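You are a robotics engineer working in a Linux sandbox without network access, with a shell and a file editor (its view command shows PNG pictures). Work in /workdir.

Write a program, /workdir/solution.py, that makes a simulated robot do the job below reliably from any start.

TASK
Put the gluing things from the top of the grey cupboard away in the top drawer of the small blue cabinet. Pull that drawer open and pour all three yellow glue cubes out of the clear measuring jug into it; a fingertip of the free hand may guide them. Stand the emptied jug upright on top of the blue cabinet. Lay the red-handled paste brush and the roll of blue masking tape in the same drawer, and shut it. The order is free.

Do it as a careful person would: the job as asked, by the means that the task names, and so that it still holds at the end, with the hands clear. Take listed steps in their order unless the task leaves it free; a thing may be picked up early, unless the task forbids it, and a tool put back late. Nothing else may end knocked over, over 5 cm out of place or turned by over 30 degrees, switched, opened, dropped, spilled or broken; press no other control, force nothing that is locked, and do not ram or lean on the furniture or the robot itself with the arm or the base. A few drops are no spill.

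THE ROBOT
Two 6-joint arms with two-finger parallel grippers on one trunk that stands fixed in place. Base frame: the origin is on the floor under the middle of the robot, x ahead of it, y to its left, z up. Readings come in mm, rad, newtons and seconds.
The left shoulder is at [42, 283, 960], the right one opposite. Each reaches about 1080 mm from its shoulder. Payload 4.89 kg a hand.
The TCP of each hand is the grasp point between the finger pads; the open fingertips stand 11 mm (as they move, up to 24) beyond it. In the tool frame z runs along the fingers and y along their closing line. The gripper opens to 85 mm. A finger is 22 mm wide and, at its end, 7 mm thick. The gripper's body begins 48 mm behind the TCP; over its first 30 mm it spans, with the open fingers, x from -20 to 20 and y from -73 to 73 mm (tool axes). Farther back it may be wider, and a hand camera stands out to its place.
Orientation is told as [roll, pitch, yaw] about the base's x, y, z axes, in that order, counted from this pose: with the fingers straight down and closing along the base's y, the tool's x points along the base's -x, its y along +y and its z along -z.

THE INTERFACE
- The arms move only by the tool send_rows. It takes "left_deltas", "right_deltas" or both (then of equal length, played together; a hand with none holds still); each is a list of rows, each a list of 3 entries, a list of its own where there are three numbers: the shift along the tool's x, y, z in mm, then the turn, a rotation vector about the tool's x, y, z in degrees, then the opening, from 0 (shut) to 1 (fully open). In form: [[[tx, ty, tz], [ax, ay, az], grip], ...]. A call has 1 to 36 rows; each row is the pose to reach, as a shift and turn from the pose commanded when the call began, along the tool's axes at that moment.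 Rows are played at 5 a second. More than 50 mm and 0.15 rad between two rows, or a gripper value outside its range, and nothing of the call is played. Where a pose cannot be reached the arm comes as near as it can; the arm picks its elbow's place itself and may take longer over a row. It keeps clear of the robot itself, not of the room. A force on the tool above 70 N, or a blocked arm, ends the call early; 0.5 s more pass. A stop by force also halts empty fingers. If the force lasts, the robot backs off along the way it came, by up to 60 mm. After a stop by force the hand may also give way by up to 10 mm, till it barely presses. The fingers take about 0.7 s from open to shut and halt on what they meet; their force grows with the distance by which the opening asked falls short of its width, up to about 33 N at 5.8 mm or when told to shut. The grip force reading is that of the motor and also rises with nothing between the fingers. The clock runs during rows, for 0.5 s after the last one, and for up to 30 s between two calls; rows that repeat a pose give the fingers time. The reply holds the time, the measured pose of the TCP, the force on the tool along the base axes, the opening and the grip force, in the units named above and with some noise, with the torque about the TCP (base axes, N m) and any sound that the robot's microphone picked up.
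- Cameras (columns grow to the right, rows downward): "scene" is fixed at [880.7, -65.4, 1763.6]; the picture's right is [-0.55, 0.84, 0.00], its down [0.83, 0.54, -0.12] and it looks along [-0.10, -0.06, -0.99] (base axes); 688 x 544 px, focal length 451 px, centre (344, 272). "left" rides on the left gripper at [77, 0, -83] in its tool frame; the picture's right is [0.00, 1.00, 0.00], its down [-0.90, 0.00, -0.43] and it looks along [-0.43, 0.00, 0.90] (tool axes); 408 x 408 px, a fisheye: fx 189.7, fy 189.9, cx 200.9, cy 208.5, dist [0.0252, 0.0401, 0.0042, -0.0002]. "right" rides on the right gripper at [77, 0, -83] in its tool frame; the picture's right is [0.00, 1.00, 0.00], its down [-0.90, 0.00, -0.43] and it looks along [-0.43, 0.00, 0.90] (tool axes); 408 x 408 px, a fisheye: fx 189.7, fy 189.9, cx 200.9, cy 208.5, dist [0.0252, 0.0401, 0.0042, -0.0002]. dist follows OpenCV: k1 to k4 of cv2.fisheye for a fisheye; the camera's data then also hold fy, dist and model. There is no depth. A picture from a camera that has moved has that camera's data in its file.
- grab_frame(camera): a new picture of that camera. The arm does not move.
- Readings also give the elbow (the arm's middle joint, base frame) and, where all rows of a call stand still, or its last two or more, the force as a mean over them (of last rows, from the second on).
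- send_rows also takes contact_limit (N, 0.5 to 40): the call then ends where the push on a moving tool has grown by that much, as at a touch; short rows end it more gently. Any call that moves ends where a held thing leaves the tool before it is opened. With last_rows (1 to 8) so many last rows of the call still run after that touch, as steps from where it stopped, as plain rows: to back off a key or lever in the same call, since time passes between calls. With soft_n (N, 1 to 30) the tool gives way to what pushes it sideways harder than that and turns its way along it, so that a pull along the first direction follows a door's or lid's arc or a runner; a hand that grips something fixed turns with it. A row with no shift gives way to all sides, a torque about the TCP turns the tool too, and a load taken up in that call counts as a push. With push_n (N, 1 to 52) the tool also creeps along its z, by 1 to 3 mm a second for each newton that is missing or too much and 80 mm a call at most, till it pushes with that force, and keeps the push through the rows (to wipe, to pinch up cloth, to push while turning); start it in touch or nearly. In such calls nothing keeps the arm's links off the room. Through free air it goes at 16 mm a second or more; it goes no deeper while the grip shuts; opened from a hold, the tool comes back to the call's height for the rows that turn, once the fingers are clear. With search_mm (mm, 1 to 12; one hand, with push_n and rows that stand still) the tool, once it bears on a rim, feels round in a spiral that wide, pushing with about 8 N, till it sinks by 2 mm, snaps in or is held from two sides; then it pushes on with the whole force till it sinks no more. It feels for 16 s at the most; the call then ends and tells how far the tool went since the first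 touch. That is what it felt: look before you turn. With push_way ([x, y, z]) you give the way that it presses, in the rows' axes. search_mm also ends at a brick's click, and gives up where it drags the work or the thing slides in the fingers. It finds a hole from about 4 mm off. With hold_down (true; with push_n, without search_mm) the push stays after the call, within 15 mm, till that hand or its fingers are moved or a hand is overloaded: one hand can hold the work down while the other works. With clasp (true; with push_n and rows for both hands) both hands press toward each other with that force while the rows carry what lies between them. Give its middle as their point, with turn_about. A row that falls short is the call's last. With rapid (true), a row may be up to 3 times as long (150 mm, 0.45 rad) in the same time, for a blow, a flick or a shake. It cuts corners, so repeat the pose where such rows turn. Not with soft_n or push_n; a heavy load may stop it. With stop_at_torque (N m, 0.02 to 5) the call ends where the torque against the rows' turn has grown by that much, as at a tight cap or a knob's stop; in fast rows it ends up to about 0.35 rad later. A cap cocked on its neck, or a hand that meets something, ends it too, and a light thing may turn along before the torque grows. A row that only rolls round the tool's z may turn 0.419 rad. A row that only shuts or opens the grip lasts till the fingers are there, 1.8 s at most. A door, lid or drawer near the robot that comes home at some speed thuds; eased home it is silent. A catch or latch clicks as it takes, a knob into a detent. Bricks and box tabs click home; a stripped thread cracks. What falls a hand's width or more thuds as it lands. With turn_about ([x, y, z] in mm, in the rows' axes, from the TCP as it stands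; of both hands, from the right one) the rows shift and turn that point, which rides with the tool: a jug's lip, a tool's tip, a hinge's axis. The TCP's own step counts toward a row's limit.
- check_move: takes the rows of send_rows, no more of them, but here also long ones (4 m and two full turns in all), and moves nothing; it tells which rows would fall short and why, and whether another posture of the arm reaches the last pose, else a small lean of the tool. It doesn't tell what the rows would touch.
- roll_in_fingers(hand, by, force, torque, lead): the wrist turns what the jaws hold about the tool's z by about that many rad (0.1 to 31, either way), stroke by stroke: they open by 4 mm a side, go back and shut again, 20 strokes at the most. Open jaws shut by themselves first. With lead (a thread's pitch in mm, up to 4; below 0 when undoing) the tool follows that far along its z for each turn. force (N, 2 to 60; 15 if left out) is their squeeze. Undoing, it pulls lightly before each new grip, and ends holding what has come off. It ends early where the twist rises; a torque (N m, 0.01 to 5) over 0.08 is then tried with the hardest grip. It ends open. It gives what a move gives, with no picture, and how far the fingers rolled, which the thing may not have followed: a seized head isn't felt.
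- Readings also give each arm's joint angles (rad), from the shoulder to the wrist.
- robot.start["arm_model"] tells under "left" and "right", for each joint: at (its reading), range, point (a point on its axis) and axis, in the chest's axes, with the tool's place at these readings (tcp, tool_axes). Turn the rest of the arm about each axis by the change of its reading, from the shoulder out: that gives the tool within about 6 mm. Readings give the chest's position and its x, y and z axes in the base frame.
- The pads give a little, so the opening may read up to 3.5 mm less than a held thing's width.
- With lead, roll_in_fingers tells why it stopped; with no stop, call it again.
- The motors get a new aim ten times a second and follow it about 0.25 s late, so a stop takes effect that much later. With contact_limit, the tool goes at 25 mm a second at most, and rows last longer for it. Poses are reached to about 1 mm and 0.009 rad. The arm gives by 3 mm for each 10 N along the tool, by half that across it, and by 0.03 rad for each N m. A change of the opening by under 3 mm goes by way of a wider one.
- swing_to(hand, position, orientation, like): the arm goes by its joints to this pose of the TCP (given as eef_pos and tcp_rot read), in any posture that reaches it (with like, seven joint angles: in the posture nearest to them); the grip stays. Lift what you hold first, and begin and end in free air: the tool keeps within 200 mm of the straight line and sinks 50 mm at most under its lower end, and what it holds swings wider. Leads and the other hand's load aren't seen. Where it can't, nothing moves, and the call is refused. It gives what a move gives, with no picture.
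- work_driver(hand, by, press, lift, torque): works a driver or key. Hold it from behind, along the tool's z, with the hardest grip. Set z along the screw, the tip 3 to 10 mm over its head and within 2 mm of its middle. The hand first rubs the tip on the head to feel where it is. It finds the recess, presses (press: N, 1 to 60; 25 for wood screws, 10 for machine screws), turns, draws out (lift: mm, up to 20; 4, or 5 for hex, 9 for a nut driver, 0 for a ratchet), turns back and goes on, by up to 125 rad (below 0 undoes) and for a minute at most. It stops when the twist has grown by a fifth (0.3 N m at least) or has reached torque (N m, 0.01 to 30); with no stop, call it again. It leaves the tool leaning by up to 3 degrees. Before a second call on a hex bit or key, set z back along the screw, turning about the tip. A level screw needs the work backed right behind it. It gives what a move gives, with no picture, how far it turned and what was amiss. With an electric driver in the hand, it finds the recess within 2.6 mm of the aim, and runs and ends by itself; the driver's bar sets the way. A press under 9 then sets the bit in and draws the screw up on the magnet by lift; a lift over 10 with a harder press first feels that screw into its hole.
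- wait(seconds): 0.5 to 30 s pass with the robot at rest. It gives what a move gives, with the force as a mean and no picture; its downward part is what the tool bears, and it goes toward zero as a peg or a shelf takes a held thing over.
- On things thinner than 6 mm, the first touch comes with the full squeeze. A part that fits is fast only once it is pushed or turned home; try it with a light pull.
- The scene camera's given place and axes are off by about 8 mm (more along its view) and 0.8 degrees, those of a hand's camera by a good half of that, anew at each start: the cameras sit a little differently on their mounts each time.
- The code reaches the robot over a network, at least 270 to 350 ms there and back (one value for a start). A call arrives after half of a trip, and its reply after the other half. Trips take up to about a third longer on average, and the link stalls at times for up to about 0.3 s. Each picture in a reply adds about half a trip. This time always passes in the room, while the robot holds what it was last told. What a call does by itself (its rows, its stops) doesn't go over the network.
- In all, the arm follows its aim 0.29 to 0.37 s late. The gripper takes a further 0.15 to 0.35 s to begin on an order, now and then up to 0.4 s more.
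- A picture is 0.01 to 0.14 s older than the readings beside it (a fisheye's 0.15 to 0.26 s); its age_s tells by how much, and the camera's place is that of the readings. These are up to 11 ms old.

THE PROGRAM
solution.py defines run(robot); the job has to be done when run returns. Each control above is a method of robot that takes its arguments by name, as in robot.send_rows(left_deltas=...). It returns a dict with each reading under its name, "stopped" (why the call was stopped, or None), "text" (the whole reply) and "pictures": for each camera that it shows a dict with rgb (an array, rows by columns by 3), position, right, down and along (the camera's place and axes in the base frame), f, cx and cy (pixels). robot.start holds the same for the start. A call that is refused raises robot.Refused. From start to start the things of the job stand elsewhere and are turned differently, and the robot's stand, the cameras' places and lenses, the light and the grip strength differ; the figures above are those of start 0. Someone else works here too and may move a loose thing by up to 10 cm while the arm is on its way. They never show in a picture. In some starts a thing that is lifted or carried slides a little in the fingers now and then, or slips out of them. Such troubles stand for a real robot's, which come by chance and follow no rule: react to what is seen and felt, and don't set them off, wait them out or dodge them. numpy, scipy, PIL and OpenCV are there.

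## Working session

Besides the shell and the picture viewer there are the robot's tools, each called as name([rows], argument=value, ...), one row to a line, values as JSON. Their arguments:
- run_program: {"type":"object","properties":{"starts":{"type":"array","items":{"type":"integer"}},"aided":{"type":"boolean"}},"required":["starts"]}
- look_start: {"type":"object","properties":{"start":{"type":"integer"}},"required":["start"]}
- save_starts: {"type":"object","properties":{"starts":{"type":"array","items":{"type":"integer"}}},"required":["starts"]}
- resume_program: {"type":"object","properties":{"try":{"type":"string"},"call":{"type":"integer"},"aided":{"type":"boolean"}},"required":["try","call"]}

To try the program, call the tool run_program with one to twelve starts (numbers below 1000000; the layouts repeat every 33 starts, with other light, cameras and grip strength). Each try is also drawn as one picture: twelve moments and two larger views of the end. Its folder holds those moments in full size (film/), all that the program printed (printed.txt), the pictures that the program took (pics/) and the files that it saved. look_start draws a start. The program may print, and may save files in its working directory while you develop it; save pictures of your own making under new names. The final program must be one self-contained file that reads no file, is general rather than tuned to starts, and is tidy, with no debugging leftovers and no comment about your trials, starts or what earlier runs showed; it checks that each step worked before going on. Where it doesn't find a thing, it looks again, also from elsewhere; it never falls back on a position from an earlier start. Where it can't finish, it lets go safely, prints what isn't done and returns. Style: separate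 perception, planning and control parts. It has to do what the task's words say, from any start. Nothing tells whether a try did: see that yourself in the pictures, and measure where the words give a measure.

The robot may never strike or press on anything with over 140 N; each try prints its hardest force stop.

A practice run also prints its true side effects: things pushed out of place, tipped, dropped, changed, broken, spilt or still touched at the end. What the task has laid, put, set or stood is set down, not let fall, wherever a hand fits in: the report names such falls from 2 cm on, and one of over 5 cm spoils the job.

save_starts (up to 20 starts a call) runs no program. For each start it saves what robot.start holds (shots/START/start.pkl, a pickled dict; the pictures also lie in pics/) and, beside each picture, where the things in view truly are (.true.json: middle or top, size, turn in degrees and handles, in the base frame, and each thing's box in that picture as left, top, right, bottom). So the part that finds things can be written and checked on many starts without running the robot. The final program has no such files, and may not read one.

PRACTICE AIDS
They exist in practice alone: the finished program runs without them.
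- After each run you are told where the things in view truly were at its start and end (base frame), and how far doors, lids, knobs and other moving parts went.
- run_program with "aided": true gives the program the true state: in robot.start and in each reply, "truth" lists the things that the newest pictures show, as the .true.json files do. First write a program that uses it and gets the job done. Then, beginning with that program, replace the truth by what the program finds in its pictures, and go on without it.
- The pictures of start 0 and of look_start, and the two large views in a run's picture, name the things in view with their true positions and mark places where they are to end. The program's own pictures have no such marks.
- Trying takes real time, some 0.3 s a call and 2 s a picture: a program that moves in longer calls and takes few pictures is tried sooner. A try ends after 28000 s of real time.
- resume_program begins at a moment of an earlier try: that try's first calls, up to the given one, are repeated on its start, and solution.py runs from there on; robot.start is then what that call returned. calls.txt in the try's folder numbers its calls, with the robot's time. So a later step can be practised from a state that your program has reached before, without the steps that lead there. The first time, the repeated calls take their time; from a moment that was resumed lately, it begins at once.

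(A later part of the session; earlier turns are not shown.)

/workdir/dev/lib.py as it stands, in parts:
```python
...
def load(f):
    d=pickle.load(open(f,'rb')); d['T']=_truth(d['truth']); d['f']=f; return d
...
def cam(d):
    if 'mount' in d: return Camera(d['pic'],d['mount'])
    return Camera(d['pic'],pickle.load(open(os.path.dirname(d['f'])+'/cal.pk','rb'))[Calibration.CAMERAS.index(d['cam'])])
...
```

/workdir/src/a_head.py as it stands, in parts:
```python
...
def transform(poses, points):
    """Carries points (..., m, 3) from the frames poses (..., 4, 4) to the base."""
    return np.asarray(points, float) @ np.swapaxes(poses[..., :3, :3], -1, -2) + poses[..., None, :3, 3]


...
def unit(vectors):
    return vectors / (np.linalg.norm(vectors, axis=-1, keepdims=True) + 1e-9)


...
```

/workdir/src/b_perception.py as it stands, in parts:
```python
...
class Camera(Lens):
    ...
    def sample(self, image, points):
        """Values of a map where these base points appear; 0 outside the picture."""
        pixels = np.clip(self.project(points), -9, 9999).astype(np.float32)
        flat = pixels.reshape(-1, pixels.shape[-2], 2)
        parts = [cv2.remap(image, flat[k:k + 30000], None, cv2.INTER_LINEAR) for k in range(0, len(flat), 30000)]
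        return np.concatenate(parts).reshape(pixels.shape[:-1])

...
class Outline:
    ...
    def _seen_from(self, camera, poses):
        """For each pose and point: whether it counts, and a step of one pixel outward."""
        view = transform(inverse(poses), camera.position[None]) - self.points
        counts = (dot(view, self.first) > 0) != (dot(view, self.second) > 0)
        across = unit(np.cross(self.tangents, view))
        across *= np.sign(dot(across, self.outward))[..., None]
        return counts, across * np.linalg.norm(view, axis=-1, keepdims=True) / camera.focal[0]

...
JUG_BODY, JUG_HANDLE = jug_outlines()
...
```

```bash
cd /workdir; cat src/d_control.py
```

```text
# ======================================================================
# Control
# ======================================================================

ROWS_PER_CALL = 36
ATTEMPTS = 6            # at each step of the job


class Body:
    """The robot's controls and readings, in terms of poses in the base frame."""

    def __init__(self, robot):
        self.robot, self.readings = robot, robot.start
        chest = np.array(robot.start["chest position"])
        self.arms = {hand: Arm(hand, robot.start["arm_model"][hand], chest) for hand in HANDS}
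        self.asked_width = {hand: FULL_OPENING for hand in HANDS}

    def tool(self, hand):
        roll, pitch, yaw = self.readings[f"{hand}_tcp_rot"]
        return (shift(*self.readings[f"{hand}_eef_pos"])
                @ turn("z", yaw) @ turn("y", pitch) @ turn("x", roll) @ FINGERS_DOWN)

    def joints(self, hand):
        return np.array(self.readings[f"{hand}_joint angles"])[Arm.JOINTS]

    def width(self, hand):
        return self.readings[f"{hand}_grip_width"]

    def picture(self, camera):
        return self.robot.grab_frame(camera=camera)["pictures"][camera]

    def _call(self, control, **arguments):
        try:
            self.readings = control(**arguments)
        except self.robot.Refused as refusal:
            raise Setback(f"a move was refused: {refusal}") from None
        return self.readings["stopped"]

    def _play(self, hand, poses, **options):
        """Runs the tool through poses; gives the reason if it was stopped on the way."""
        starts = [self.tool(hand), *poses[:-1]]
        poses = np.concatenate([straight(a, b, 45, 0.13) for a, b in zip(starts, poses)])
        for part in np.array_split(poses, math.ceil(len(poses) / (ROWS_PER_CALL - 1))):
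            here = self.tool(hand)
            local = inverse(here) @ np.concatenate([straight(here, part[0], 48, 0.14), part[1:]])
            turns = np.degrees(Rotation.from_matrix(local[:, :3, :3]).as_rotvec())
            rows = [[place.tolist(), rotation.tolist(), self.asked_width[hand] / FULL_OPENING]
                    for place, rotation in zip(place_of(local), turns)]
            stopped = self._call(self.robot.send_rows, **{f"{hand}_deltas": rows}, **options)
            if stopped:
                return stopped
            if gap(self.tool(hand), part[-1])[0] > 15:
                return "it fell short"
        return None

    def move(self, hand, poses):
        """A move through free air."""
        stopped = self._play(hand, poses)
        if stopped:
            raise Setback(f"the {hand} arm did not get there: {stopped}")

    def feel(self, hand, poses, force):
        """A slow move that ends at a touch of this force; tells whether it touched."""
        return bool(self._play(hand, poses, contact_limit=force))

    def grip(self, hand, width):
        """Sets the fingers' opening; gives the width that they came to."""
        self.asked_width[hand] = width
        self._play(hand, [self.tool(hand)])
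        return self.width(hand)

    def travel(self, hand, path):
        """Follows joint angles: by rows where the tool's pose fixes them well, by short swings elsewhere."""
        arm = self.arms[hand]
        poses, wrists = arm.poses(path), np.sign(path[:, 4])
        regular = np.isfinite(np.where(wrists > 0, arm.solve(poses, 1)[1], arm.solve(poses, -1)[1]))
        by_rows = regular[:-1] & regular[1:] & (wrists[:-1] == wrists[1:])
        for rows, steps in itertools.groupby(range(1, len(path)), key=lambda step: by_rows[step - 1]):
            steps = list(steps)
            if rows:
                self.move(hand, poses[steps])
            else:
                for part in np.array_split(steps, math.ceil(len(steps) / 8)):
                    self._swing(hand, path[part[-1]])
            if np.abs(self.joints(hand) - path[steps[-1]]).max() > 0.2:
                raise Setback(f"the {hand} arm took another posture")

    def _swing(self, hand, joints):
        pose = self.arms[hand].poses(joints)
        angles = Rotation.from_matrix((pose @ FINGERS_DOWN)[:3, :3]).as_euler("xyz")
        stopped = self._call(self.robot.swing_to, hand=hand, position=place_of(pose).tolist(),
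                             orientation=angles.tolist(), like=np.insert(joints, 2, 0).tolist())
        if stopped:
            raise Setback(f"the {hand} arm did not get there: {stopped}")


def calibrate(body):
    """Finds the cabinet and the cameras' mounts; if it is not seen, the hands rise and spread for another look."""
    for _ in range(3):
        calibration, pictures = Calibration(), {name: body.picture(name) for name in Calibration.CAMERAS}
        for hand in HANDS:
            calibration.add_pads(hand, pictures[hand], body.tool(hand))
        calibration.first_guess = find_cabinet([calibration.camera(*named) for named in pictures.items()])
        if calibration.first_guess is not None:
            for named in pictures.items():
                calibration.add_cabinet(*named)
            return calibration
        for hand, side in zip(HANDS, (1, -1)):
            body.move(hand, [shift(-30, 110 * side, 70) @ body.tool(hand)])
    raise Setback("the blue cabinet was not found")


class Job:
    """The steps of the job. Each may be called again after a setback, and checks its own outcome."""

    def __init__(self, body):
        self.body = body
        self.calibration = calibrate(body)
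        self.layout = Layout(self.calibration.cabinet)
        self.layout.clutter = [(self.layout.cabinet, (CUPBOARD_X[0], CUPBOARD_Y[0], CUPBOARD_TOP),
                                (CUPBOARD_X[1], CUPBOARD_Y[1], CUPBOARD_TOP + JUG_HEIGHT))]
        self.planner = Planner(body.arms, self.layout, body.joints)
        self.held = None            # the grip in which a thing is held
        self.trail = []             # the tool's poses since that thing was lifted
        self.way_out = None         # the hand that is close to something, and its way back to free air
        self.cubes_in_jug, self.cubes_in_drawer, self.pours = True, 0, 0

    # Moving about

    def _travel(self, hand, goal):
        if np.abs(self.body.joints(hand) - goal).max() > 0.03:
            space = self.planner.space(hand, self.body.asked_width[hand], self.layout.obstacles())
            path = space.route(self.body.joints(hand), goal)
            if path is None:
                raise Setback(f"no free way for the {hand} arm was found")
            self.body.travel(hand, path)

    def park(self, hand):
        self._travel(hand, self.body.arms[hand].parked)

    def go(self, hand, joints):
        """Brings one arm to a posture, with the other one out of its way."""
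        self.park(other_hand(hand))
        self._travel(hand, joints)

    def _come_before(self, hand, wrist, tool, width):
        """Brings the hand, at this opening, to where it can run in straight to this pose."""
        self.go(hand, self.body.arms[hand].solve(tool @ shift(0, 0, -STANDOFF), wrist)[0])
        if self.body.asked_width[hand] != width:
            self.body.grip(hand, width)

    def _run_in(self, hand, poses, aim):
        """Feels its way through poses, close to things."""
        self.way_out = hand, straight_back
        if self.body.feel(hand, poses, 4) and gap(self.body.tool(hand), poses[-1])[0] > 6:
            raise Setback(f"the hand touched something on its way to the {aim}")

    def _leave(self):
        if self.way_out:
            (hand, poses), self.way_out = self.way_out, None
            self.body.move(hand, poses(self.body.tool(hand)))

    # Looking

    def _look_at(self, target, eye, wide):
        """A hand camera's picture of target from about eye, its rows along wide; all in the cabinet's frame."""
        target, eye = transform(self.layout.cabinet, [target, eye])
        hand, joints = self.planner.view(target, eye, self.layout.cabinet[:3, :3] @ wide)
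        self.go(hand, joints)
        picture = self.body.picture(hand)
        self.calibration.add_cabinet(hand, picture)
        self.layout.cabinet = self.calibration.cabinet
        return self.calibration.camera(hand, picture)

    def _note(self, camera, area, names):
        """Updates the layout with the things that a picture shows on an area; gives the names of those seen."""
        found = {name: FINDERS[name](camera, area) for name in names}
        found = {name: pose for name, pose in found.items() if pose is not None}
        self.layout.things.update(found)
        return set(found)

    def survey_cupboard(self, along=0.5, also=()):
        y = CUPBOARD_Y[1] + along * (CUPBOARD_Y[0] - CUPBOARD_Y[1])
        camera = self._look_at((0, y, CUPBOARD_TOP), (-90, y, CUPBOARD_TOP + 420), (0, 1, 0))
        seen = self._note(camera, self.layout.cupboard_top, {"brush", "tape", *also})
        self.layout.clutter = find_clutter(camera, self.layout.cupboard_top.inner(15), self.layout.things)
        return seen

    def survey_drawer(self, x=60, height=380):
        front = CABINET_FRONT - self.layout.opening
        camera = self._look_at((front + 170, 0, DRAWER_FLOOR), (front + x, 0, DRAWER_FLOOR + height), (1, 0, 0))
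        self.layout.opening = find_opening(camera, self.layout.cabinet)
        self.layout.cubes, cubes = find_cubes(camera, self.layout.drawer_floor)
        self.cubes_in_drawer = max(cubes, self.cubes_in_drawer)
        return self._note(camera, self.layout.drawer_floor, ("brush", "tape"))

    def survey_cabinet(self, x=-140):
        camera = self._look_at((0, 0, CABINET_TOP), (x, 30, CABINET_TOP + 420), (1, 0, 0))
        seen = self._note(camera, self.layout.cabinet_top, FINDERS)
        if "jug" in seen:
            self.cubes_in_jug = find_cubes(camera, Area.about(self.layout.things["jug"], 55))[1] > 0
        return seen

    def _survey_front(self):
        camera = self._look_at((-120, 0, CABINET_TOP), (-170, 0, CABINET_TOP + 330), (1, 0, 0))
        self.layout.opening = find_opening(camera, self.layout.cabinet)

    def locate(self, name):
        """Looks for a thing where it was last seen, then on every surface and from several places."""
        surveys = [(self.layout.cupboard_top, lambda: self.survey_cupboard(also=[name])),
                   (self.layout.drawer_floor, self.survey_drawer), (self.layout.cabinet_top, self.survey_cabinet)]
        surveys.sort(key=lambda survey: not self.lies_on(name, survey[0]))
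        looks = [survey for _, survey in surveys] + [
            lambda: self.survey_cupboard(0.2, [name]), lambda: self.survey_cupboard(0.75, [name]),
            lambda: self.survey_drawer(0, 250), lambda: self.survey_cabinet(-20)]
        if not any(name in look() for look in looks):
            raise Setback(f"the {name} was not found")

    def _inspect_jug(self):
        """Looks at the jug from nearby, from one side after another, till it is clear where its handle points."""
        guess, cameras = self.layout.things["jug"], []
        middle = place_of(inverse(self.layout.cabinet) @ guess) + (0, 0, JUG_HEIGHT / 2)
        for azimuth in np.array([180, 235, 125]) * DEG:
            cos, sin = math.cos(azimuth), math.sin(azimuth)
            cameras.append(self._look_at(middle, middle + (220 * cos, 220 * sin, 170), (-sin, cos, 0)))
            pose = fit_jug(cameras[-2:], guess, np.arange(0, 360, 4) * DEG)
            if pose is not None:
                self.layout.things["jug"] = pose
                return
        raise Setback("the jug's handle was not made out")

    def lies_on(self, name, area):
        return name in self.layout.things and area.contains(self.layout.things[name])

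    # The drawer

    def _note_opening(self, stroke):
        """Works out the drawer's opening from where the hand stopped."""
        offsets = place_of(stroke.poses - self.body.tool(stroke.hand)) @ self.layout.cabinet[:3, 0]
        nearest = np.argmin(np.abs(offsets))
        self.layout.opening = max(0.0, stroke.openings[nearest] + offsets[nearest])

    def _draw_out(self, stroke):
        self.body.feel(stroke.hand, stroke.poses[1:], 25)
        self._note_opening(stroke)
        self._leave()

    def open_drawer(self):
        self._survey_front()
        if self.layout.opening < HALF_OPEN:
            stroke = self.planner.pull()
            self._come_before(stroke.hand, stroke.wrist, stroke.poses[0], BAR_APPROACH_WIDTH)
            self._run_in(stroke.hand, stroke.poses[:1], "drawer's bar")
            if abs(self.body.grip(stroke.hand, 0) - BAR_THICKNESS) > 4:
                raise Setback("the drawer's bar was missed")
            self.body.grip(stroke.hand, BAR_PULLING_WIDTH)
            self._draw_out(stroke)
        if HALF_OPEN <= self.layout.opening < OPEN_ENOUGH:
            stroke = self.planner.hook()
            self._come_before(stroke.hand, stroke.wrist, stroke.poses[0], 0)
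            self._run_in(stroke.hand, stroke.poses[:1], "drawer's front")
            self._draw_out(stroke)
        self.survey_drawer()
        if self.layout.opening < OPEN_ENOUGH:
            raise Setback("the drawer did not come open")

    def shut_drawer(self):
        stroke = self.planner.push()
        self._come_before(stroke.hand, stroke.wrist, stroke.poses[0], 0)
        self._run_in(stroke.hand, stroke.poses[:1], "drawer's front")
        if not self.body.feel(stroke.hand, stroke.poses[:-1], 15):
            beyond = shift(*10 * self.layout.cabinet[:3, 0]) @ stroke.poses[-1]
            self.body.feel(stroke.hand, straight(self.body.tool(stroke.hand), beyond, 2), 8)
        self._note_opening(stroke)
        felt = self.layout.opening
        self._leave()
        self._survey_front()
        self.layout.opening = max(felt, self.layout.opening)
        if self.layout.opening > 6:
            raise Setback("the drawer is not shut")

    # Things

    def _holds(self):
        grasps = self.held.grasps
        return abs(self.body.width(self.held.hand) - grasps.width) <= grasps.width_tolerance

    def _check_hold(self):
        if not self._holds():
            raise Setback(f"the {self.held.grasps.name} is not rightly in the fingers")

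    def _track(self, grip, thing):
        """The thing's pose from a new picture close to it."""
        name = grip.grasps.name
        pose = find_again(name, self.calibration.camera(grip.hand, self.body.picture(grip.hand)), thing)
        if pose is not None and name == "tape":
            pose = shift(*place_of(pose - thing)) @ thing
        if pose is None or gap(pose, thing)[0] > 14 or gap(pose, thing)[1] > 10 * DEG:
            raise Setback(f"the {name} is no longer where it was")
        return pose

    def _take(self, transfer):
        """Comes to a thing, keeping it in sight, grips it and lifts it."""
        grip, body = transfer.grip, self.body
        hand, grasps, tool = grip.hand, grip.grasps, transfer.thing @ grip.hold
        self._come_before(hand, grip.wrist, tool, grasps.approach_width)
        for distance in (60, 28, 0):
            thing = self._track(grip, transfer.thing)
            if distance:
                tool = thing @ grip.hold
            aligned = tool @ shift(0, 0, place_of(inverse(tool) @ body.tool(hand))[2])
            self._run_in(hand, [aligned, *straight(aligned, tool @ shift(0, 0, -distance), 5)], grasps.name)
        body.grip(hand, 0)
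        self.held, self.trail, self.way_out = grip, [], (hand, grasps.leaving)
        self._check_hold()
        self._carry(straight(tool, shift(0, 0, LIFT) @ tool, 12))

    def _carry(self, poses):
        self.trail.extend(poses)
        self.body.move(self.held.hand, poses)
        self._check_hold()

    def _lower(self, depth):
        """Lowers what is held till it meets a support; gives how far it went."""
        hand = self.held.hand
        start = self.body.tool(hand)
        if not self.body.feel(hand, straight(start, shift(0, 0, -depth) @ start, 3), self.held.grasps.landing_force):
            raise Setback(f"the {self.held.grasps.name} met no support")
        return start[2, 3] - self.body.tool(hand)[2, 3]

    def _let_go(self):
        grip, self.held = self.held, None
        self.body.grip(grip.hand, grip.grasps.release_width)
        self._leave()

    def _set_down(self, goals):
        grip, name = self.held, self.held.grasps.name
        placement = self.planner.placement(grip, self.body.tool(grip.hand), goals)
        if placement is None:
            raise Setback(f"no way to set the {name} down was found")
        _, goal, path = placement
        self._carry(path)
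        height = goals.hover - self._lower(goals.hover + 14)
        self._check_hold()
        if height > 45:
            raise Setback(f"the {name} caught on something on its way down")
        self.layout.things[name] = goal
        self._let_go()

    def _pour(self):
        """Tips the jug over the drawer and rights it again; from the second time on, it is shaken too."""
        grip, body = self.held, self.body
        pouring = self.planner.pouring(grip, body.tool(grip.hand))
        if pouring is None:
            raise Setback("no way to pour was found")
        _, spot, path = pouring
        self._carry(path)
        upright, tilts = len(self.trail), pouring_tilts(FULL_TILT)
        poses = pouring_poses(spot, tilts) @ grip.hold
        self._carry(poses[tilts < 80 * DEG])
        self.trail.extend(poses[tilts >= 80 * DEG])
        body.feel(grip.hand, poses[tilts >= 80 * DEG], 10)
        self._check_hold()
        reached = nearest_pose(poses, body.tool(grip.hand))
        shaking = [poses[max(reached - 5, 0)], poses[reached]] * 4 if self.pours else []
        body.move(grip.hand, [poses[reached]] * 5 + shaking + list(poses[reached::-3]) + [poses[0]])
        self._check_hold()
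        self.trail, self.pours = self.trail[:upright], self.pours + 1

    def _deliver(self, grasps, choices, pour=False):
        """Brings a thing to one of the goals, by way of another place on the cupboard if need be."""
        for may_relay in (True, True, False):
            if grasps is JUG_STRAP:
                self._inspect_jug()
            transfer, goals = self.planner.delivery(grasps, choices, pour, may_relay)
            last_leg = any(goals is choice for choice in choices)
            try:
                self._take(transfer)
                if pour and last_leg:
                    self._pour()
                self._set_down(goals)
            except Setback:
                self.planner.failed_grips.append(transfer.grip)
                raise
            self.locate(grasps.name)
            if last_leg:
                return

    def empty_jug(self):
        self.locate("jug")
        if self.cubes_in_jug or not self.lies_on("jug", self.layout.cabinet_top):
            self._deliver(JUG_STRAP, [self.planner.cabinet_goals()], pour=self.cubes_in_jug)
        if self.cubes_in_jug or not self.lies_on("jug", self.layout.cabinet_top):
            raise Setback("the jug does not stand empty on the cabinet")

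    def count_cubes(self):
        for x, height in ((60, 380), (0, 250), (150, 300)):
            self.survey_drawer(x, height)
            if self.cubes_in_drawer >= CUBE_COUNT:
                return
        raise Setback(f"only {self.cubes_in_drawer} of the cubes are seen in the drawer")

    def lay_in_drawer(self, grasps):
        name = grasps.name
        self.locate(name)
        if not self.lies_on(name, self.layout.drawer_floor):
            self._deliver(grasps, [self.planner.drawer_goals(name, crowded) for crowded in (False, True)])
        if not self.lies_on(name, self.layout.drawer_floor):
            raise Setback(f"the {name} is not in the drawer")

    def recover(self):
        """Puts what is held back where it was taken, lets go, and draws the hand back into free air."""
        if self.held and self.trail and self._holds():
            self.body.move(self.held.hand, self.trail[nearest_pose(self.trail, self.body.tool(self.held.hand))::-1])
        self.trail = []
        if self.held and self._holds():
            self._lower(LIFT + 14)
        if self.held:
            self._let_go()
        elif self.way_out and self.body.width(self.way_out[0]) > self.body.asked_width[self.way_out[0]] + 2:
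            self.body.grip(self.way_out[0], BAR_APPROACH_WIDTH)
        self._leave()

    def withdraw(self):
        for hand in HANDS:
            self.park(hand)


def attempt(job, step, times=ATTEMPTS):
    """Tries a step until it works out; tells whether it did."""
    for _ in range(times):
        try:
            job.recover()
            step()
            return True
        except Setback as setback:
            print(f"Setback: {setback}.")
    return False


def put_away(job):
    """Does the job; gives what is left undone."""
    if not attempt(job, job.open_drawer):
        return ["opening the drawer, and so all the rest"]
    steps = {"emptying the jug and standing it on the cabinet": (job.empty_jug, ATTEMPTS),
             "getting all the cubes into the drawer": (job.count_cubes, 1),
             "laying the brush in the drawer": (lambda: job.lay_in_drawer(BRUSH_FERRULE), ATTEMPTS),
             "laying the tape in the drawer": (lambda: job.lay_in_drawer(TAPE_WALL), ATTEMPTS)}
    undone = list(steps)
    for _ in range(2):
        undone = [text for text in undone if not attempt(job, *steps[text])]
    return undone if attempt(job, job.shut_drawer) else undone + ["shutting the drawer"]


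def run(robot):
    try:
        job = Job(Body(robot))
    except Setback as setback:
        print(f"Nothing is done: {setback}.")
        return
    undone = put_away(job)
    if not attempt(job, job.withdraw):
        undone.append("drawing the hands clear")
    print("Not done: " + "; ".join(undone) + "." if undone else "The job is done.")
```

```bash
cd /workdir; cat dev/lib.py; cat dev/wrap.py; cat dev/t_j6.py; cat dev/t_y2.py; cat dev/t_plan.py; cat dev/lg.sh; ls runs; ls /tmp/jugs.pk
```

```text
import sys,glob,pickle,json,time,os
exec(open('/workdir/src/a_head.py').read()+open('/workdir/src/b_perception.py').read()+open('/workdir/src/c_planning.py').read())
np.set_printoptions(precision=2,suppress=True,linewidth=200)
_w=open('/workdir/dev/wrap.py').read(); exec(_w[_w.index('def _truth'):_w.index('def _who')])
def tool(d,h):
    T=np.eye(4); T[:3,:3]=Rotation.from_euler('xyz',d[h+'_tcp_rot']).as_matrix(); T[:3,3]=d[h+'_eef_pos']; return T@FINGERS_DOWN
def load(f):
    d=pickle.load(open(f,'rb')); d['T']=_truth(d['truth']); d['f']=f; return d
def looks(pattern,who=''):
    for f in sorted(glob.glob(f'/workdir/runs/{pattern}/l*.pkl')):
        d=load(f)
        if who in d['who']: yield d
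def sheet(ims,cols,out='/workdir/dev/m.png'):
    h=max(i.shape[0] for i in ims); w=max(i.shape[1] for i in ims); rows=-(-len(ims)//cols)
    S=np.zeros((rows*h,cols*w,3),np.uint8)
    for k,i in enumerate(ims):
        if i.ndim==2: i=np.repeat(np.clip(i*255,0,255).astype(np.uint8)[...,None],3,2)
        S[k//cols*h:k//cols*h+i.shape[0],k%cols*w:k%cols*w+i.shape[1]]=i
    cv2.imwrite(out,S[:,:,::-1])
def draw(cam,pts=None,scale=1,label='',gain=1,crop=None,color=(255,255,0)):
    im=cv2.resize(np.clip(cam.rgb*gain,0,255).astype(np.uint8),None,fx=scale,fy=scale,interpolation=cv2.INTER_CUBIC)
    if pts is not None:
        for u,v in (cam.project(pts)+0.5)*scale-0.5:
            if 0<=u<im.shape[1]-1 and 0<=v<im.shape[0]-1: im[int(round(v)),int(round(u))]=color
    if crop: im=im[int(crop[1]*scale):int(crop[3]*scale),int(crop[0]*scale):int(crop[2]*scale)].copy()
    cv2.putText(im,label,(3,12),0,0.42,(255,255,0),1); return im
def cam(d):
    if 'mount' in d: return Camera(d['pic'],d['mount'])
    return Camera(d['pic'],pickle.load(open(os.path.dirname(d['f'])+'/cal.pk','rb'))[Calibration.CAMERAS.index(d['cam'])])
def rect(c,pose,xs,ys,z,res=0.5,gain=1,label=''):
    x,y=np.arange(*xs,res),np.arange(*ys,res); P=transform(pose,grid(x,y,[z])).reshape(len(x),len(y),3)
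    im=np.clip(cv2.remap(c.rgb,c.project(P).astype(np.float32),None,cv2.INTER_CUBIC)*gain,0,255).astype(np.uint8)
    im=np.ascontiguousarray(im.transpose(1,0,2)[::-1]); cv2.putText(im,label,(3,12),0,0.42,(255,255,0),1); return im
def replay(run,verbose=False):
    """yields (look, camera, calibration) with the calibration as it would be then"""
    L=list(looks(run)); cal=Calibration(); cab=[d['T']['cab'] for d in L if 'cab' in d['T']][0]
    for d in L[1:3]: cal.add_pads(d['cam'],d['pic'],tool(d['last'],d['cam']))
    cal.first_guess=find_cabinet([cal.camera(d['cam'],d['pic']) for d in L[:3]])
    for d in L:
        t=time.time()
        if 'track' not in d['who'] and 'hand' not in d['who']:
            n=len(cal.sightings); cal.add_cabinet(d['cam'],d['pic'])
            if verbose and len(cal.sightings)>n: print('  ',d['f'][-8:-4],d['cam'],len(cal.sightings[-1].points),_err(cal.cabinet,cab),f'{time.time()-t:.1f}s',end=';')
        yield d,cal.camera(d['cam'],d['pic']),cal
if __name__=='__main__':
    ds=[load(f'/workdir/runs/{sys.argv[1]}/l{int(n):03d}.pkl') for n in sys.argv[3:]]
    sheet([draw(Camera(d['pic']),label=d['f'][-8:-4]+d['who'][4:25]) for d in ds],int(sys.argv[2]))


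# ---- development wrapper ----
import pickle as _pk, sys as _sys, time as _tm, traceback as _tb
_D={'n':0,'T':{},'log':open('log.txt','w'),'job':None}
def _log(*a):
    print(*a,file=_D['log'],flush=True)
def _truth(tr):
    o={'cubes':[]}
    for t in tr or []:
        n=t['name']
        if n=='drawer cabinet top': o['cab']=level(*t['top'][:2],0,(t['yaw']+90)*DEG)
        if n=='top drawer': o['now']=t['now']
        if n=='jelly glue cube': o['cubes'].append(t['centre'])
        for k,m in (('tape','masking tape'),('brush','paste brush'),('jug','measuring jug')):
            if n==m:
                o[k]=level(*t['centre'][:2],t['foot_top_z'][0],t.get('yaw',0)*DEG); o[k+'_tilt']=t.get('tilt')
                if k=='jug': o[k]=o[k]@turn('z',math.pi)@shift(15.5,0,0)
    return o
def _err(p,t):
    e=inverse(t)@p; return f"({e[0,3]:.1f},{e[1,3]:.1f},{yaw_of(e)/DEG:.1f})"
def _who():
    f=_sys._getframe(2); o=[]
    while f and len(o)<3:
        n=f.f_code.co_name
        if n not in('_play','_call','<lambda>','<genexpr>','<listcomp>','_look_at','w','picture','<dictcomp>'): o.append(n)
        f=f.f_back
    return '<'.join(o)
class _Spy:
    def __init__(s,r): s.r=r; s.start=r.start; s.Refused=r.Refused; s.last=r.start
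    def __getattr__(s,name):
        fn=getattr(s.r,name)
        def w(**k):
            who=_who(); r=fn(**k); _D['n']+=1; n=_D['n']
            if name=='grab_frame':
                T=_truth(r.get('truth')); _D['T']=T; c=k['camera']; j=_D['job']
                _pk.dump(dict(pic=r['pictures'][c],truth=r.get('truth'),who=who,cam=c,last={a:b for a,b in s.last.items() if a not in('pictures','truth')},
                              layout=j and dict(vars(j.layout)),held=j and j.held and (j.held.grasps.name,j.held.hold),**({'mount':j.calibration.values[Calibration.CAMERAS.index(c)]} if j else {})),open(f'l{n:03d}.pkl','wb'))
                _log(n,'look',c,who,' '.join(f"{a}{place_of(T[a]).round().astype(int).tolist()}{yaw_of(T[a])/DEG:.0f}/{T[a+'_tilt']}" for a in('jug','brush','tape') if a in T),T.get('now',''))
            else:
                s.last=r; h=k.get('hand') or ('left' if 'left_deltas' in k else 'right')
                heard=[l for l in r['text'].split('\n') if 'heard' in l]
                _log(n,f"t{r['t']}",h[0],name[:4],len(k.get(h+'_deltas',[])),who,np.round(r[h+'_eef_pos']).astype(int).tolist(),'w',r[h+'_grip_width'],'F',r[h+'_contact_force'],'T',r[h+'_wrist_torque'],(r['stopped'] or '')[:110],*heard)
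            return r
        return w
def _found(name,p,tag):
    T=_D['T']
    if p is not None: _log('     '+tag,name,place_of(p).round().astype(int).tolist(),f'{yaw_of(p)/DEG:.0f}','err '+_err(p,T[name]) if name in T else '')
    elif tag!='found': _log('     '+tag,name,'NONE')
    return p
for _k in list(FINDERS): FINDERS[_k]=(lambda k,fn:lambda *a:_found(k,fn(*a),'found'))(_k,FINDERS[_k])
fit_jug=(lambda fn:lambda *a:_found('jug',fn(*a),'fit'))(fit_jug)
def _logged(fn,fmt):
    def f(*a,**k):
        t=_tm.process_time(); r=fn(*a,**k); _log('    ',fn.__name__,fmt(r),f'{_tm.process_time()-t:.1f}s'); return r
    return f
find_opening=_logged(find_opening,str)
find_cubes=_logged(find_cubes,lambda r:(r[1],[place_of(b[0]).round().tolist() for b in r[0]],_D['T'].get('cubes')))
find_clutter=_logged(find_clutter,lambda r:[(place_of(b[0]).round().tolist(),np.round(b[2]).tolist()) for b in r])
def _ac(s,*a,fn=Calibration.add_cabinet):
    fn(s,*a); _log('     cab',place_of(s.cabinet).round().tolist()[:2],_err(s.cabinet,_D['T']['cab']) if 'cab' in _D['T'] else '')
Calibration.add_cabinet=_ac
def _ch(s,fn=Job._check_hold):
    if IN_HAND and _sys._getframe(1).f_code.co_name in('_carry','_set_down','_pour'):
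        s.body.picture(s.held.hand); n=s.held.grasps.name
        if n in _D['T']:
            nom=s.body.tool(s.held.hand)@inverse(s.held.hold); T=_D['T'][n]
            _log('     inhand',n,'shift',place_of(inverse(nom)@T).round(1).tolist(),'yaw',round(yaw_of(inverse(nom)@T)/DEG),'tilt',_D['T'][n+'_tilt'])
    fn(s)
Job._check_hold=_ch
Planner.delivery=_logged(Planner.delivery,lambda r:(r[0].grip.hand,r[0].grip.wrist,round(float(r[0].cost),1),'lean',round(math.degrees(math.acos(-r[0].grip.hold[2,2]))),'crowded' if r[1].crowded else ''))
_ji,_bi,_si=Job.__init__,Body.__init__,Setback.__init__
def _j(s,*a): _ji(s,*a); _D['job']=s
def _b(s,*a): _bi(s,*a); _D['body']=s
def _s(s,*a): _si(s,*a); _log('!! SETBACK',*a)
Job.__init__,Body.__init__,Setback.__init__=_j,_b,_s
_run=run
def run(robot):
    _run(_Spy(robot))
exec(open('/workdir/dev/lib.py').read().split("if __name__")[0])
P={'body':[],'handle':[]}; keep=[]
for d in looks('01[12]*'):
    T=d['T']
    if 'jug' not in T or T['jug_tilt'] or d['held'] or d['cam']=='scene' or 'calib' in d['who']: continue
    c=cam(d); J=T['jug']
    if np.linalg.norm(c.position-place_of(J))>650: continue
    w=d['who'].split('<')[0]
    if w=='_track' and np.linalg.norm(c.position-place_of(J)-(0,0,100))>330: continue
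    if (w=='survey_cabinet')!=(J[2,3]<700) or w not in('survey_cabinet','survey_cupboard','_inspect_jug','_track'): continue
    if w=='_track' and np.linalg.norm(place_of(tool(d['last'],d['cam'])@shift(0,0,60))-place_of(J)-(0,0,110))>135: continue
    keep.append(d['f'])
    for k,o,px in(('body',JUG_BODY,1.5),('handle',JUG_HANDLE,2)):
        counts,ac=o._seen_from(c,J); ac=px*ac+unit(ac); a,b=transform(J,o.points-ac),transform(J,o.points+ac)
        ok=counts&(c.sample(c.clear,b[None])[0]>.99)
        P[k].append(np.c_[c.sample(c.tint,b[None])[0],c.sample(c.tint,a[None])[0]][ok])
pickle.dump(keep,open('/tmp/jugs.pk','wb')); print(len(keep))
for k,v in P.items():
    v=np.concatenate(v); print(k)
    for lo,hi in zip((-30,-10,-7,-4,-2,-1,0,1,2,4,7,10),(-10,-7,-4,-2,-1,0,1,2,4,7,10,30)):
        m=(v[:,0]>=lo)&(v[:,0]<hi); 
        if m.sum(): print('  out',lo,hi,m.sum(),np.percentile(v[m,1]-v[m,0],[5,25,50,75,95]))
exec(open('/workdir/dev/lib.py').read().split("if __name__")[0])
for d in looks('01[12]*','survey_'):
    c=cam(d); T=d['T']; L=Layout(**{k:v for k,v in d['layout'].items()}); L.opening=T.get('now',L.opening)
    if 'survey_drawer' in d['who']:
        b,n=find_cubes(c,L.drawer_floor); tc=[q for q in T['cubes'] if q[2]<600]
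        if n!=len(tc): print(d['f'][14:],'drawer',n,len(tc),[k for k in('brush','tape') if k in T and T[k][2,3]<600])
    if 'survey_cupboard' in d['who'] or 'survey_cabinet' in d['who']:
        area=L.cupboard_top if 'cupboard' in d['who'].split('<')[0] else L.cabinet_top
        p,e=jug_places([c],area.inner(30)); there='jug' in T and area.contains(T['jug'])
        print('E',there,d['who'][7:10],round(float(e),2),round(gap(p[0],T['jug'])[0]) if there else '',find_cubes(c,Area.about(T['jug'],55))[1] if there else '',d['f'][14:])
exec(open('/workdir/dev/lib.py').read().split("if __name__")[0])
def truth(i):
    T={}
    for c in ('scene','left','right'):
        for t in json.load(open(f'shots/{i}/pics/000_{c}.true.json'))['things']: T.setdefault(t['name'],t)
    c=T['drawer cabinet top']; o={'cab':level(*c['top'][:2],0,(c['yaw']+90)*DEG)}
    for k,n in (('tape','masking tape'),('brush','paste brush'),('jug','measuring jug')):
        t=T[n]; o[k]=level(*t['centre'][:2],800,t['yaw']*DEG)
    o['jug']=o['jug']@turn('z',math.pi)@shift(15.5,0,0)
    return o
only=sys.argv[1]=='d'
for i in map(int,sys.argv[1+only:]):
    d=pickle.load(open(f'shots/{i%100}/start.pkl','rb')); T=truth(i%100); t0=time.time(); rng=np.random.default_rng(i)
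    arms={h:Arm(h,d['arm_model'][h],np.array(d['chest position'])) for h in HANDS}
    L=Layout(T['cab'],things={k:T[k] for k in('jug','tape','brush')}); P=Planner(arms,L,lambda h:arms[h].parked)
    if i>=100:
        for k in L.things:
            for _ in range(100):
                a=rng.uniform(0,7); p=shift(100*math.cos(a),100*math.sin(a))@L.things[k]@turn('z',rng.uniform(-.5,.5))
                st=[b for b in L.obstacles([k]) if b[0][2,3]+b[2][2]>801]
                if L.cupboard_top.contains(p,70) and box_clearance(moved_balls(p[None],SHAPES[k].spheres),st)[0]>10: L.things[k]=p; break
    s=P.pull(); L.opening=s.openings[-1]
    if L.opening<250: s=P.hook(); L.opening=s.openings[-1]-0.1
    def ds(s): return f"{s.hand[0]}{s.wrist:+d} p{math.degrees(math.acos(-s.poses[0][2,2])):.0f}-{math.degrees(math.acos(-s.poses[-1][2,2])):.0f}"
    o=f"{i} cab{place_of(T['cab']).round()[:2]} drw {ds(s)} {L.opening} {time.time()-t0:.0f}s"
    for G in (JUG_STRAP,BRUSH_FERRULE,TAPE_WALL)*(not only):
        name=G.name; t0=time.time(); o+=f" | {name}"
        for leg in range(3):
            ch=[P.cabinet_goals()] if name=='jug' else [P.drawer_goals(name,c) for c in (False,True)]
            try: t,goals=P.delivery(G,ch,name=='jug',leg<2)
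            except Setback as x: o+=' NONE'; break
            final=any(goals is c for c in ch); g=t.grip; start=shift(0,0,LIFT)@t.thing@g.hold
            o+=f" {g.hand[0]}{g.wrist:+d} c{t.cost:.1f} l{math.degrees(math.acos(-g.hold[2,2])):.0f}"
            if final and name=='jug':
                _,spot,path=P.pouring(g,start); start=path[-1]; f=L.drawer_floor; e=inverse(L.cabinet)@spot; o+=f" pour({e[0,3]:.0f},{e[1,3]:.0f},{yaw_of(e)/DEG:.0f})"
            _,goal,path=P.placement(g,start,goals); L.things[name]=goal; e=inverse(L.cabinet)@goal
            o+=f" ({e[0,3]:.0f},{e[1,3]:.0f},{yaw_of(e)/DEG:.0f})"+(' CROWDED' if goals.crowded else '')
            if final and name=='jug':
                for k in range(3):
                    c=(inverse(L.cabinet)@spot@shift(rng.uniform(60,140),(k-1)*36))[:2,3]
                    L.cubes.append((L.cabinet@shift(np.clip(c[0],f.xs[0]+18,f.xs[1]),np.clip(c[1],-82,82),DRAWER_FLOOR),(-19,-19,0),(19,19,32)))
            if final: break
            o+=' >'
        o+=f" {time.time()-t0:.0f}s"
    if only: L.things={'jug':L.cabinet@shift(0,0,620)}
    try: o+=' | push '+ds(P.push())
    except Setback: o+=' | push NONE'
    print(o,flush=True)
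#!/bin/bash
# lg.sh run [from to]
sed -n "${2:-1},${3:-\$}p" /workdir/runs/$1/log.txt | grep -vE "travel<_travel|     cab |find_clutter" | sed -E 's/<(lay_in_drawer|empty_jug|attempt|run|put_away|_deliver)//g; s/stopped in row ([0-9]+) \([a-z]+ hand\): (.{28}).*/STOP \1 \2/; s/, /,/g' | cut -c1-${W:-170}
003_start0
004_start0
005_start0
006_start0
007_start9
008_start0
009_start0
010_start1
010_start15
010_start2
010_start3
010_start4
010_start9
011_start1
011_start15
011_start24
011_start3
012_start13
012_start16
012_start20
012_start24
012_start25
012_start26
012_start28
012_start30
012_start31
012_start5
012_start6
012_start8
/tmp/jugs.pk
```

```bash
cd /workdir; cat > dev/t_j7.py <<'E'
exec(open('/workdir/dev/lib.py').read().split("if __name__")[0])
R=[]
for f in pickle.load(open('/tmp/jugs.pk','rb')):
    d=load(f); c=cam(d); J=d['T']['jug']
    logs=np.log(cv2.GaussianBlur(c.rgb,(0,0),0.7)+8); t=logs-logs.mean(-1,keepdims=True)
    grey=(np.ptp(logs,axis=-1)<0.25)&(c.rgb.mean(-1)>70); cast=np.median(t[grey],axis=0)
    im=cv2.GaussianBlur(c.rgb,(0,0),0.9)
    for k,o,px in(('body',JUG_BODY,1.5),('handle',JUG_HANDLE,2)):
        counts,ac=o._seen_from(c,J); ac=px*ac+unit(ac); a,b=transform(J,o.points-ac),transform(J,o.points+ac)
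        ok=counts&(c.sample(c.clear,b[None])[0]>.99)
        I=np.stack([c.sample(np.ascontiguousarray(im[...,j]),a[None])[0] for j in range(3)],-1)[ok]
        O=np.stack([c.sample(np.ascontiguousarray(im[...,j]),b[None])[0] for j in range(3)],-1)[ok]
        R.append((f,d['who'].split('<')[0],k,cast,I,O))
pickle.dump(R,open('/tmp/R.pk','wb'))
seen=set()
for f,w,k,cast,I,O in R:
    key=(f.split('/')[3],w)
    if k=='body' and key not in seen and len(I)>10:
        seen.add(key)
        tn=lambda v:(v[:,1]-(v[:,0]+v[:,2])/2)/2
        print(key,(cast*100).round(1),'O',np.median(O,0).round(),'I-O',np.median(I-O,0).round(1),'tint',np.median(tn(O)).round(1),np.median(tn(I)-tn(O)).round(1))
E
python3 dev/t_j7.py
```

```text
('011_start1', 'survey_cupboard') [ 7.3 -0.7 -7.1] O [122. 126. 119.] I-O [-1.2 -3.3 -1.6] tint -0.2 0.5
('011_start1', '_inspect_jug') [ 7.6 -0.9 -6.9] O [146. 133. 123.] I-O [-0.2  2.   0.8] tint -1.0 0.9
('011_start1', '_track') [ 7.9 -1.1 -6.9] O [148. 134. 127.] I-O [-1.3  2.1  0.7] tint -1.8 1.1
('011_start1', 'survey_cabinet') [ 5.  -0.3 -5.9] O [ 56.  74. 113.] I-O [43.7 30.1 10.2] tint -4.8 1.8
('011_start15', 'survey_cupboard') [ 0.9  0.7 -1.9] O [ 90.  92. 108.] I-O [4.9 3.2 0.7] tint 1.0 0.9
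('011_start15', '_inspect_jug') [ 1.3  0.5 -1.8] O [132. 131. 127.] I-O [-1.  -0.5 -1.2] tint 0.8 0.9
('011_start15', '_track') [ 0.4  0.9 -1.4] O [107. 110. 105.] I-O [-14.6 -10.9 -12.5] tint 0.7 0.9
('011_start15', 'survey_cabinet') [-0.4  1.  -1.2] O [ 50.  72. 110.] I-O [26.7 17.9  2.1] tint -4.3 2.1
('011_start24', 'survey_cupboard') [ 5.  -0.8 -4.5] O [85. 85. 98.] I-O [8.7 4.5 3.9] tint -0.5 0.7
('011_start24', '_inspect_jug') [ 5.5 -0.9 -4.6] O [124. 116. 110.] I-O [-2.4 -0.6 -2. ] tint -0.6 0.7
('011_start24', '_track') [ 5.6 -1.  -4.5] O [126. 117. 113.] I-O [-5.5 -3.5 -3.3] tint -1.1 0.8
('011_start24', 'survey_cabinet') [10.7 -1.7 -9.9] O [46. 59. 87.] I-O [32.7 21.9  6.3] tint -3.8 0.9
('011_start3', 'survey_cupboard') [ 0.   2.  -2.2] O [ 90. 102. 114.] I-O [ 7.5  6.9 -0.7] tint 1.9 0.8
('011_start3', '_inspect_jug') [ 0.3  1.9 -2.3] O [122. 125. 120.] I-O [-2.3 -0.1 -1.6] tint 2.3 0.9
('011_start3', '_track') [ 0.7  1.8 -2.4] O [127. 128. 123.] I-O [-3.2 -1.4 -2.5] tint 1.8 0.8
('011_start3', 'survey_cabinet') [-4.2 -0.9  4.7] O [ 45.  67. 111.] I-O [30.4 22.5  6.7] tint -6.0 2.1
('012_start13', 'survey_cupboard') [-1.1  0.3  0.2] O [134. 145. 147.] I-O [1.8 2.5 0.2] tint 0.5 0.8
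('012_start13', '_inspect_jug') [-0.5  0.1  0.3] O [149. 150. 150.] I-O [-2.4  0.7 -2.1] tint 0.5 1.1
('012_start13', '_track') [-0.1 -0.1  0.3] O [168. 166. 167.] I-O [-3.5 -0.9 -2. ] tint -0.6 1.1
('012_start13', 'survey_cabinet') [-1.1 -0.   0.4] O [ 65.  90. 138.] I-O [33.1 24.1  6.6] tint -5.8 2.5
('012_start16', 'survey_cupboard') [-1.6 -0.6  1.9] O [100. 113. 128.] I-O [-4.7 -4.2 -6.5] tint -0.1 1.1
('012_start16', '_inspect_jug') [-1.5 -0.6  2. ] O [106. 107. 111.] I-O [-1.  -0.2 -1.2] tint -0.2 0.7
('012_start16', '_track') [ 2.6 -0.6 -2.1] O [159. 153. 151.] I-O [-6.4 -4.  -4.8] tint -0.9 1.0
('012_start16', 'survey_cabinet') [ 1.2 -0.1 -1.9] O [ 50.  73. 115.] I-O [33.1 22.4  3.2] tint -5.4 2.2
('012_start20', 'survey_cupboard') [ 4.6 -0.7 -4.3] O [ 93. 102. 106.] I-O [7.1 5.6 4.4] tint -0.1 0.7
('012_start20', '_inspect_jug') [ 4.9 -0.8 -4.3] O [132. 126. 120.] I-O [-1.1  0.7 -0.1] tint -0.7 0.8
('012_start20', '_track') [ 5.2 -0.9 -4.3] O [156. 145. 141.] I-O [-4.4 -0.9 -2.8] tint -1.4 1.0
('012_start20', 'survey_cabinet') [ 1.9 -1.7 -1. ] O [ 53.  73. 117.] I-O [30.9 21.7  6.8] tint -6.3 1.9
('012_start24', 'survey_cupboard') [ 5.1 -0.8 -4.5] O [80. 79. 95.] I-O [9.2 4.2 3.3] tint -0.4 0.7
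('012_start24', '_inspect_jug') [ 5.4 -0.9 -4.6] O [135. 126. 120.] I-O [-2.5 -0.6 -1.6] tint -0.7 0.7
('012_start24', '_track') [ 4.6 -0.5 -4.7] O [94. 90. 86.] I-O [9.7 7.  4.6] tint -0.4 0.5
('012_start24', 'survey_cabinet') [ 4.7 -1.  -4.5] O [47. 62. 95.] I-O [46.4 31.7 10.7] tint -4.4 1.5
('012_start25', 'survey_cupboard') [-0.9 -1.1  2. ] O [116. 124. 150.] I-O [-0.1 -0.3 -6.5] tint -0.8 1.2
('012_start25', '_inspect_jug') [-0.9 -1.2  2. ] O [137. 137. 141.] I-O [-3.1 -0.3 -2.4] tint -1.0 1.2
('012_start25', '_track') [-0.7 -1.3  2. ] O [137. 137. 144.] I-O [-2.7 -0.5 -2.2] tint -1.6 1.0
('012_start25', 'survey_cabinet') [-1.8 -1.1  2.2] O [ 55.  81. 135.] I-O [27.6 19.4  1.2] tint -7.1 2.3
('012_start26', 'survey_cupboard') [ 4.4 -0.1 -4.6] O [112. 108. 120.] I-O [6.3 5.9 0.1] tint -0.1 1.0
('012_start26', '_inspect_jug') [ 4.4 -0.2 -4.3] O [137. 132. 124.] I-O [-2.6 -0.3 -1.3] tint 0.1 0.8
('012_start26', '_track') [ 4.6 -0.4 -4.3] O [167. 157. 152.] I-O [-4.5 -1.6 -3.3] tint -1.0 1.1
('012_start26', 'survey_cabinet') [ 5.2 -0.6 -5.4] O [ 52.  68. 106.] I-O [33.7 22.4  4.4] tint -4.7 1.9
('012_start28', 'survey_cupboard') [ 2.5 -1.4 -1.4] O [101.  99. 108.] I-O [6.1 6.1 0.6] tint -1.0 0.7
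('012_start28', '_inspect_jug') [ 2.7 -1.5 -1.3] O [126. 121. 121.] I-O [0.7 2.9 1.8] tint -1.4 0.9
('012_start28', '_track') [ 2.2 -1.1 -1.6] O [112. 109. 108.] I-O [ 9.2 10.8  9.3] tint -1.0 0.6
('012_start30', 'survey_cupboard') [ 0.5 -0.4 -0.7] O [114. 114. 113.] I-O [9.7 7.5 3.8] tint -0.1 0.8
('012_start30', '_inspect_jug') [ 1.1 -0.6 -0.6] O [119. 117. 118.] I-O [-2.3  0.5 -1.2] tint -0.2 0.7
('012_start30', '_track') [ 5.5 -0.7 -4.9] O [147. 137. 130.] I-O [-13.4 -10.8 -12. ] tint -0.5 1.1
('012_start30', 'survey_cabinet') [ 4.9 -0.7 -5. ] O [ 49.  65. 103.] I-O [33.9 21.2  3.8] tint -4.6 1.5
('012_start31', 'survey_cupboard') [-0.4 -1.6  1.9] O [109. 120. 154.] I-O [ 2.6  0.9 -1.6] tint -1.5 0.9
('012_start31', '_inspect_jug') [-0.4 -1.7  2. ] O [171. 171. 176.] I-O [-7.2 -4.5 -5.8] tint -1.8 1.2
('012_start31', '_track') [-0.9 -1.4  2. ] O [154. 154. 160.] I-O [-1.5 -0.9 -1.4] tint -1.6 0.8
('012_start31', 'survey_cabinet') [-1.4 -1.6  2.3] O [ 67.  92. 152.] I-O [40.4 30.9  8.5] tint -8.3 2.7
('012_start5', 'survey_cupboard') [ 2.5 -1.5 -1.4] O [128. 126. 129.] I-O [-3.  -1.7 -8.7] tint -0.9 0.8
('012_start5', '_inspect_jug') [ 2.6 -1.4 -1.4] O [151. 144. 142.] I-O [-3.2 -1.3 -3.7] tint -1.4 1.0
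('012_start5', '_track') [ 3.2 -1.7 -1.5] O [155. 147. 146.] I-O [-4.3 -2.6 -3.6] tint -1.9 1.0
('012_start5', 'survey_cabinet') [ 2.1 -0.9 -2.4] O [ 59.  82. 127.] I-O [39.9 24.4  6. ] tint -6.1 2.2
('012_start6', 'survey_cupboard') [ 0.7  1.5 -2.6] O [118. 119. 134.] I-O [ 0.2  0.3 -2.8] tint 1.8 0.8
('012_start6', '_inspect_jug') [ 1.3  1.1 -2.5] O [132. 132. 127.] I-O [-1.9  0.3 -0.5] tint 1.4 0.9
('012_start6', '_track') [ 1.6  0.9 -2.6] O [159. 158. 151.] I-O [-3.2 -1.2 -2.4] tint 1.1 0.9
('012_start6', 'survey_cabinet') [ 0.3  1.3 -2.5] O [ 53.  76. 117.] I-O [38.2 27.8  7.3] tint -4.4 2.5
('012_start8', 'survey_cupboard') [ 2.4  0.6 -3.7] O [ 91.  94. 103.] I-O [8.3 7.5 0.4] tint 0.4 0.6
('012_start8', '_inspect_jug') [ 3.2  0.2 -3.4] O [127. 125. 119.] I-O [-1.5  0.4 -0.3] tint 0.4 0.8
('012_start8', '_track') [ 3.5  0.  -3.5] O [149. 143. 138.] I-O [-2.7 -0.8 -2.6] tint -0.1 0.8
('012_start8', 'survey_cabinet') [ 3.7  0.5 -5. ] O [54. 72. 98.] I-O [22.8 13.5  2.6] tint -3.6 1.6
```

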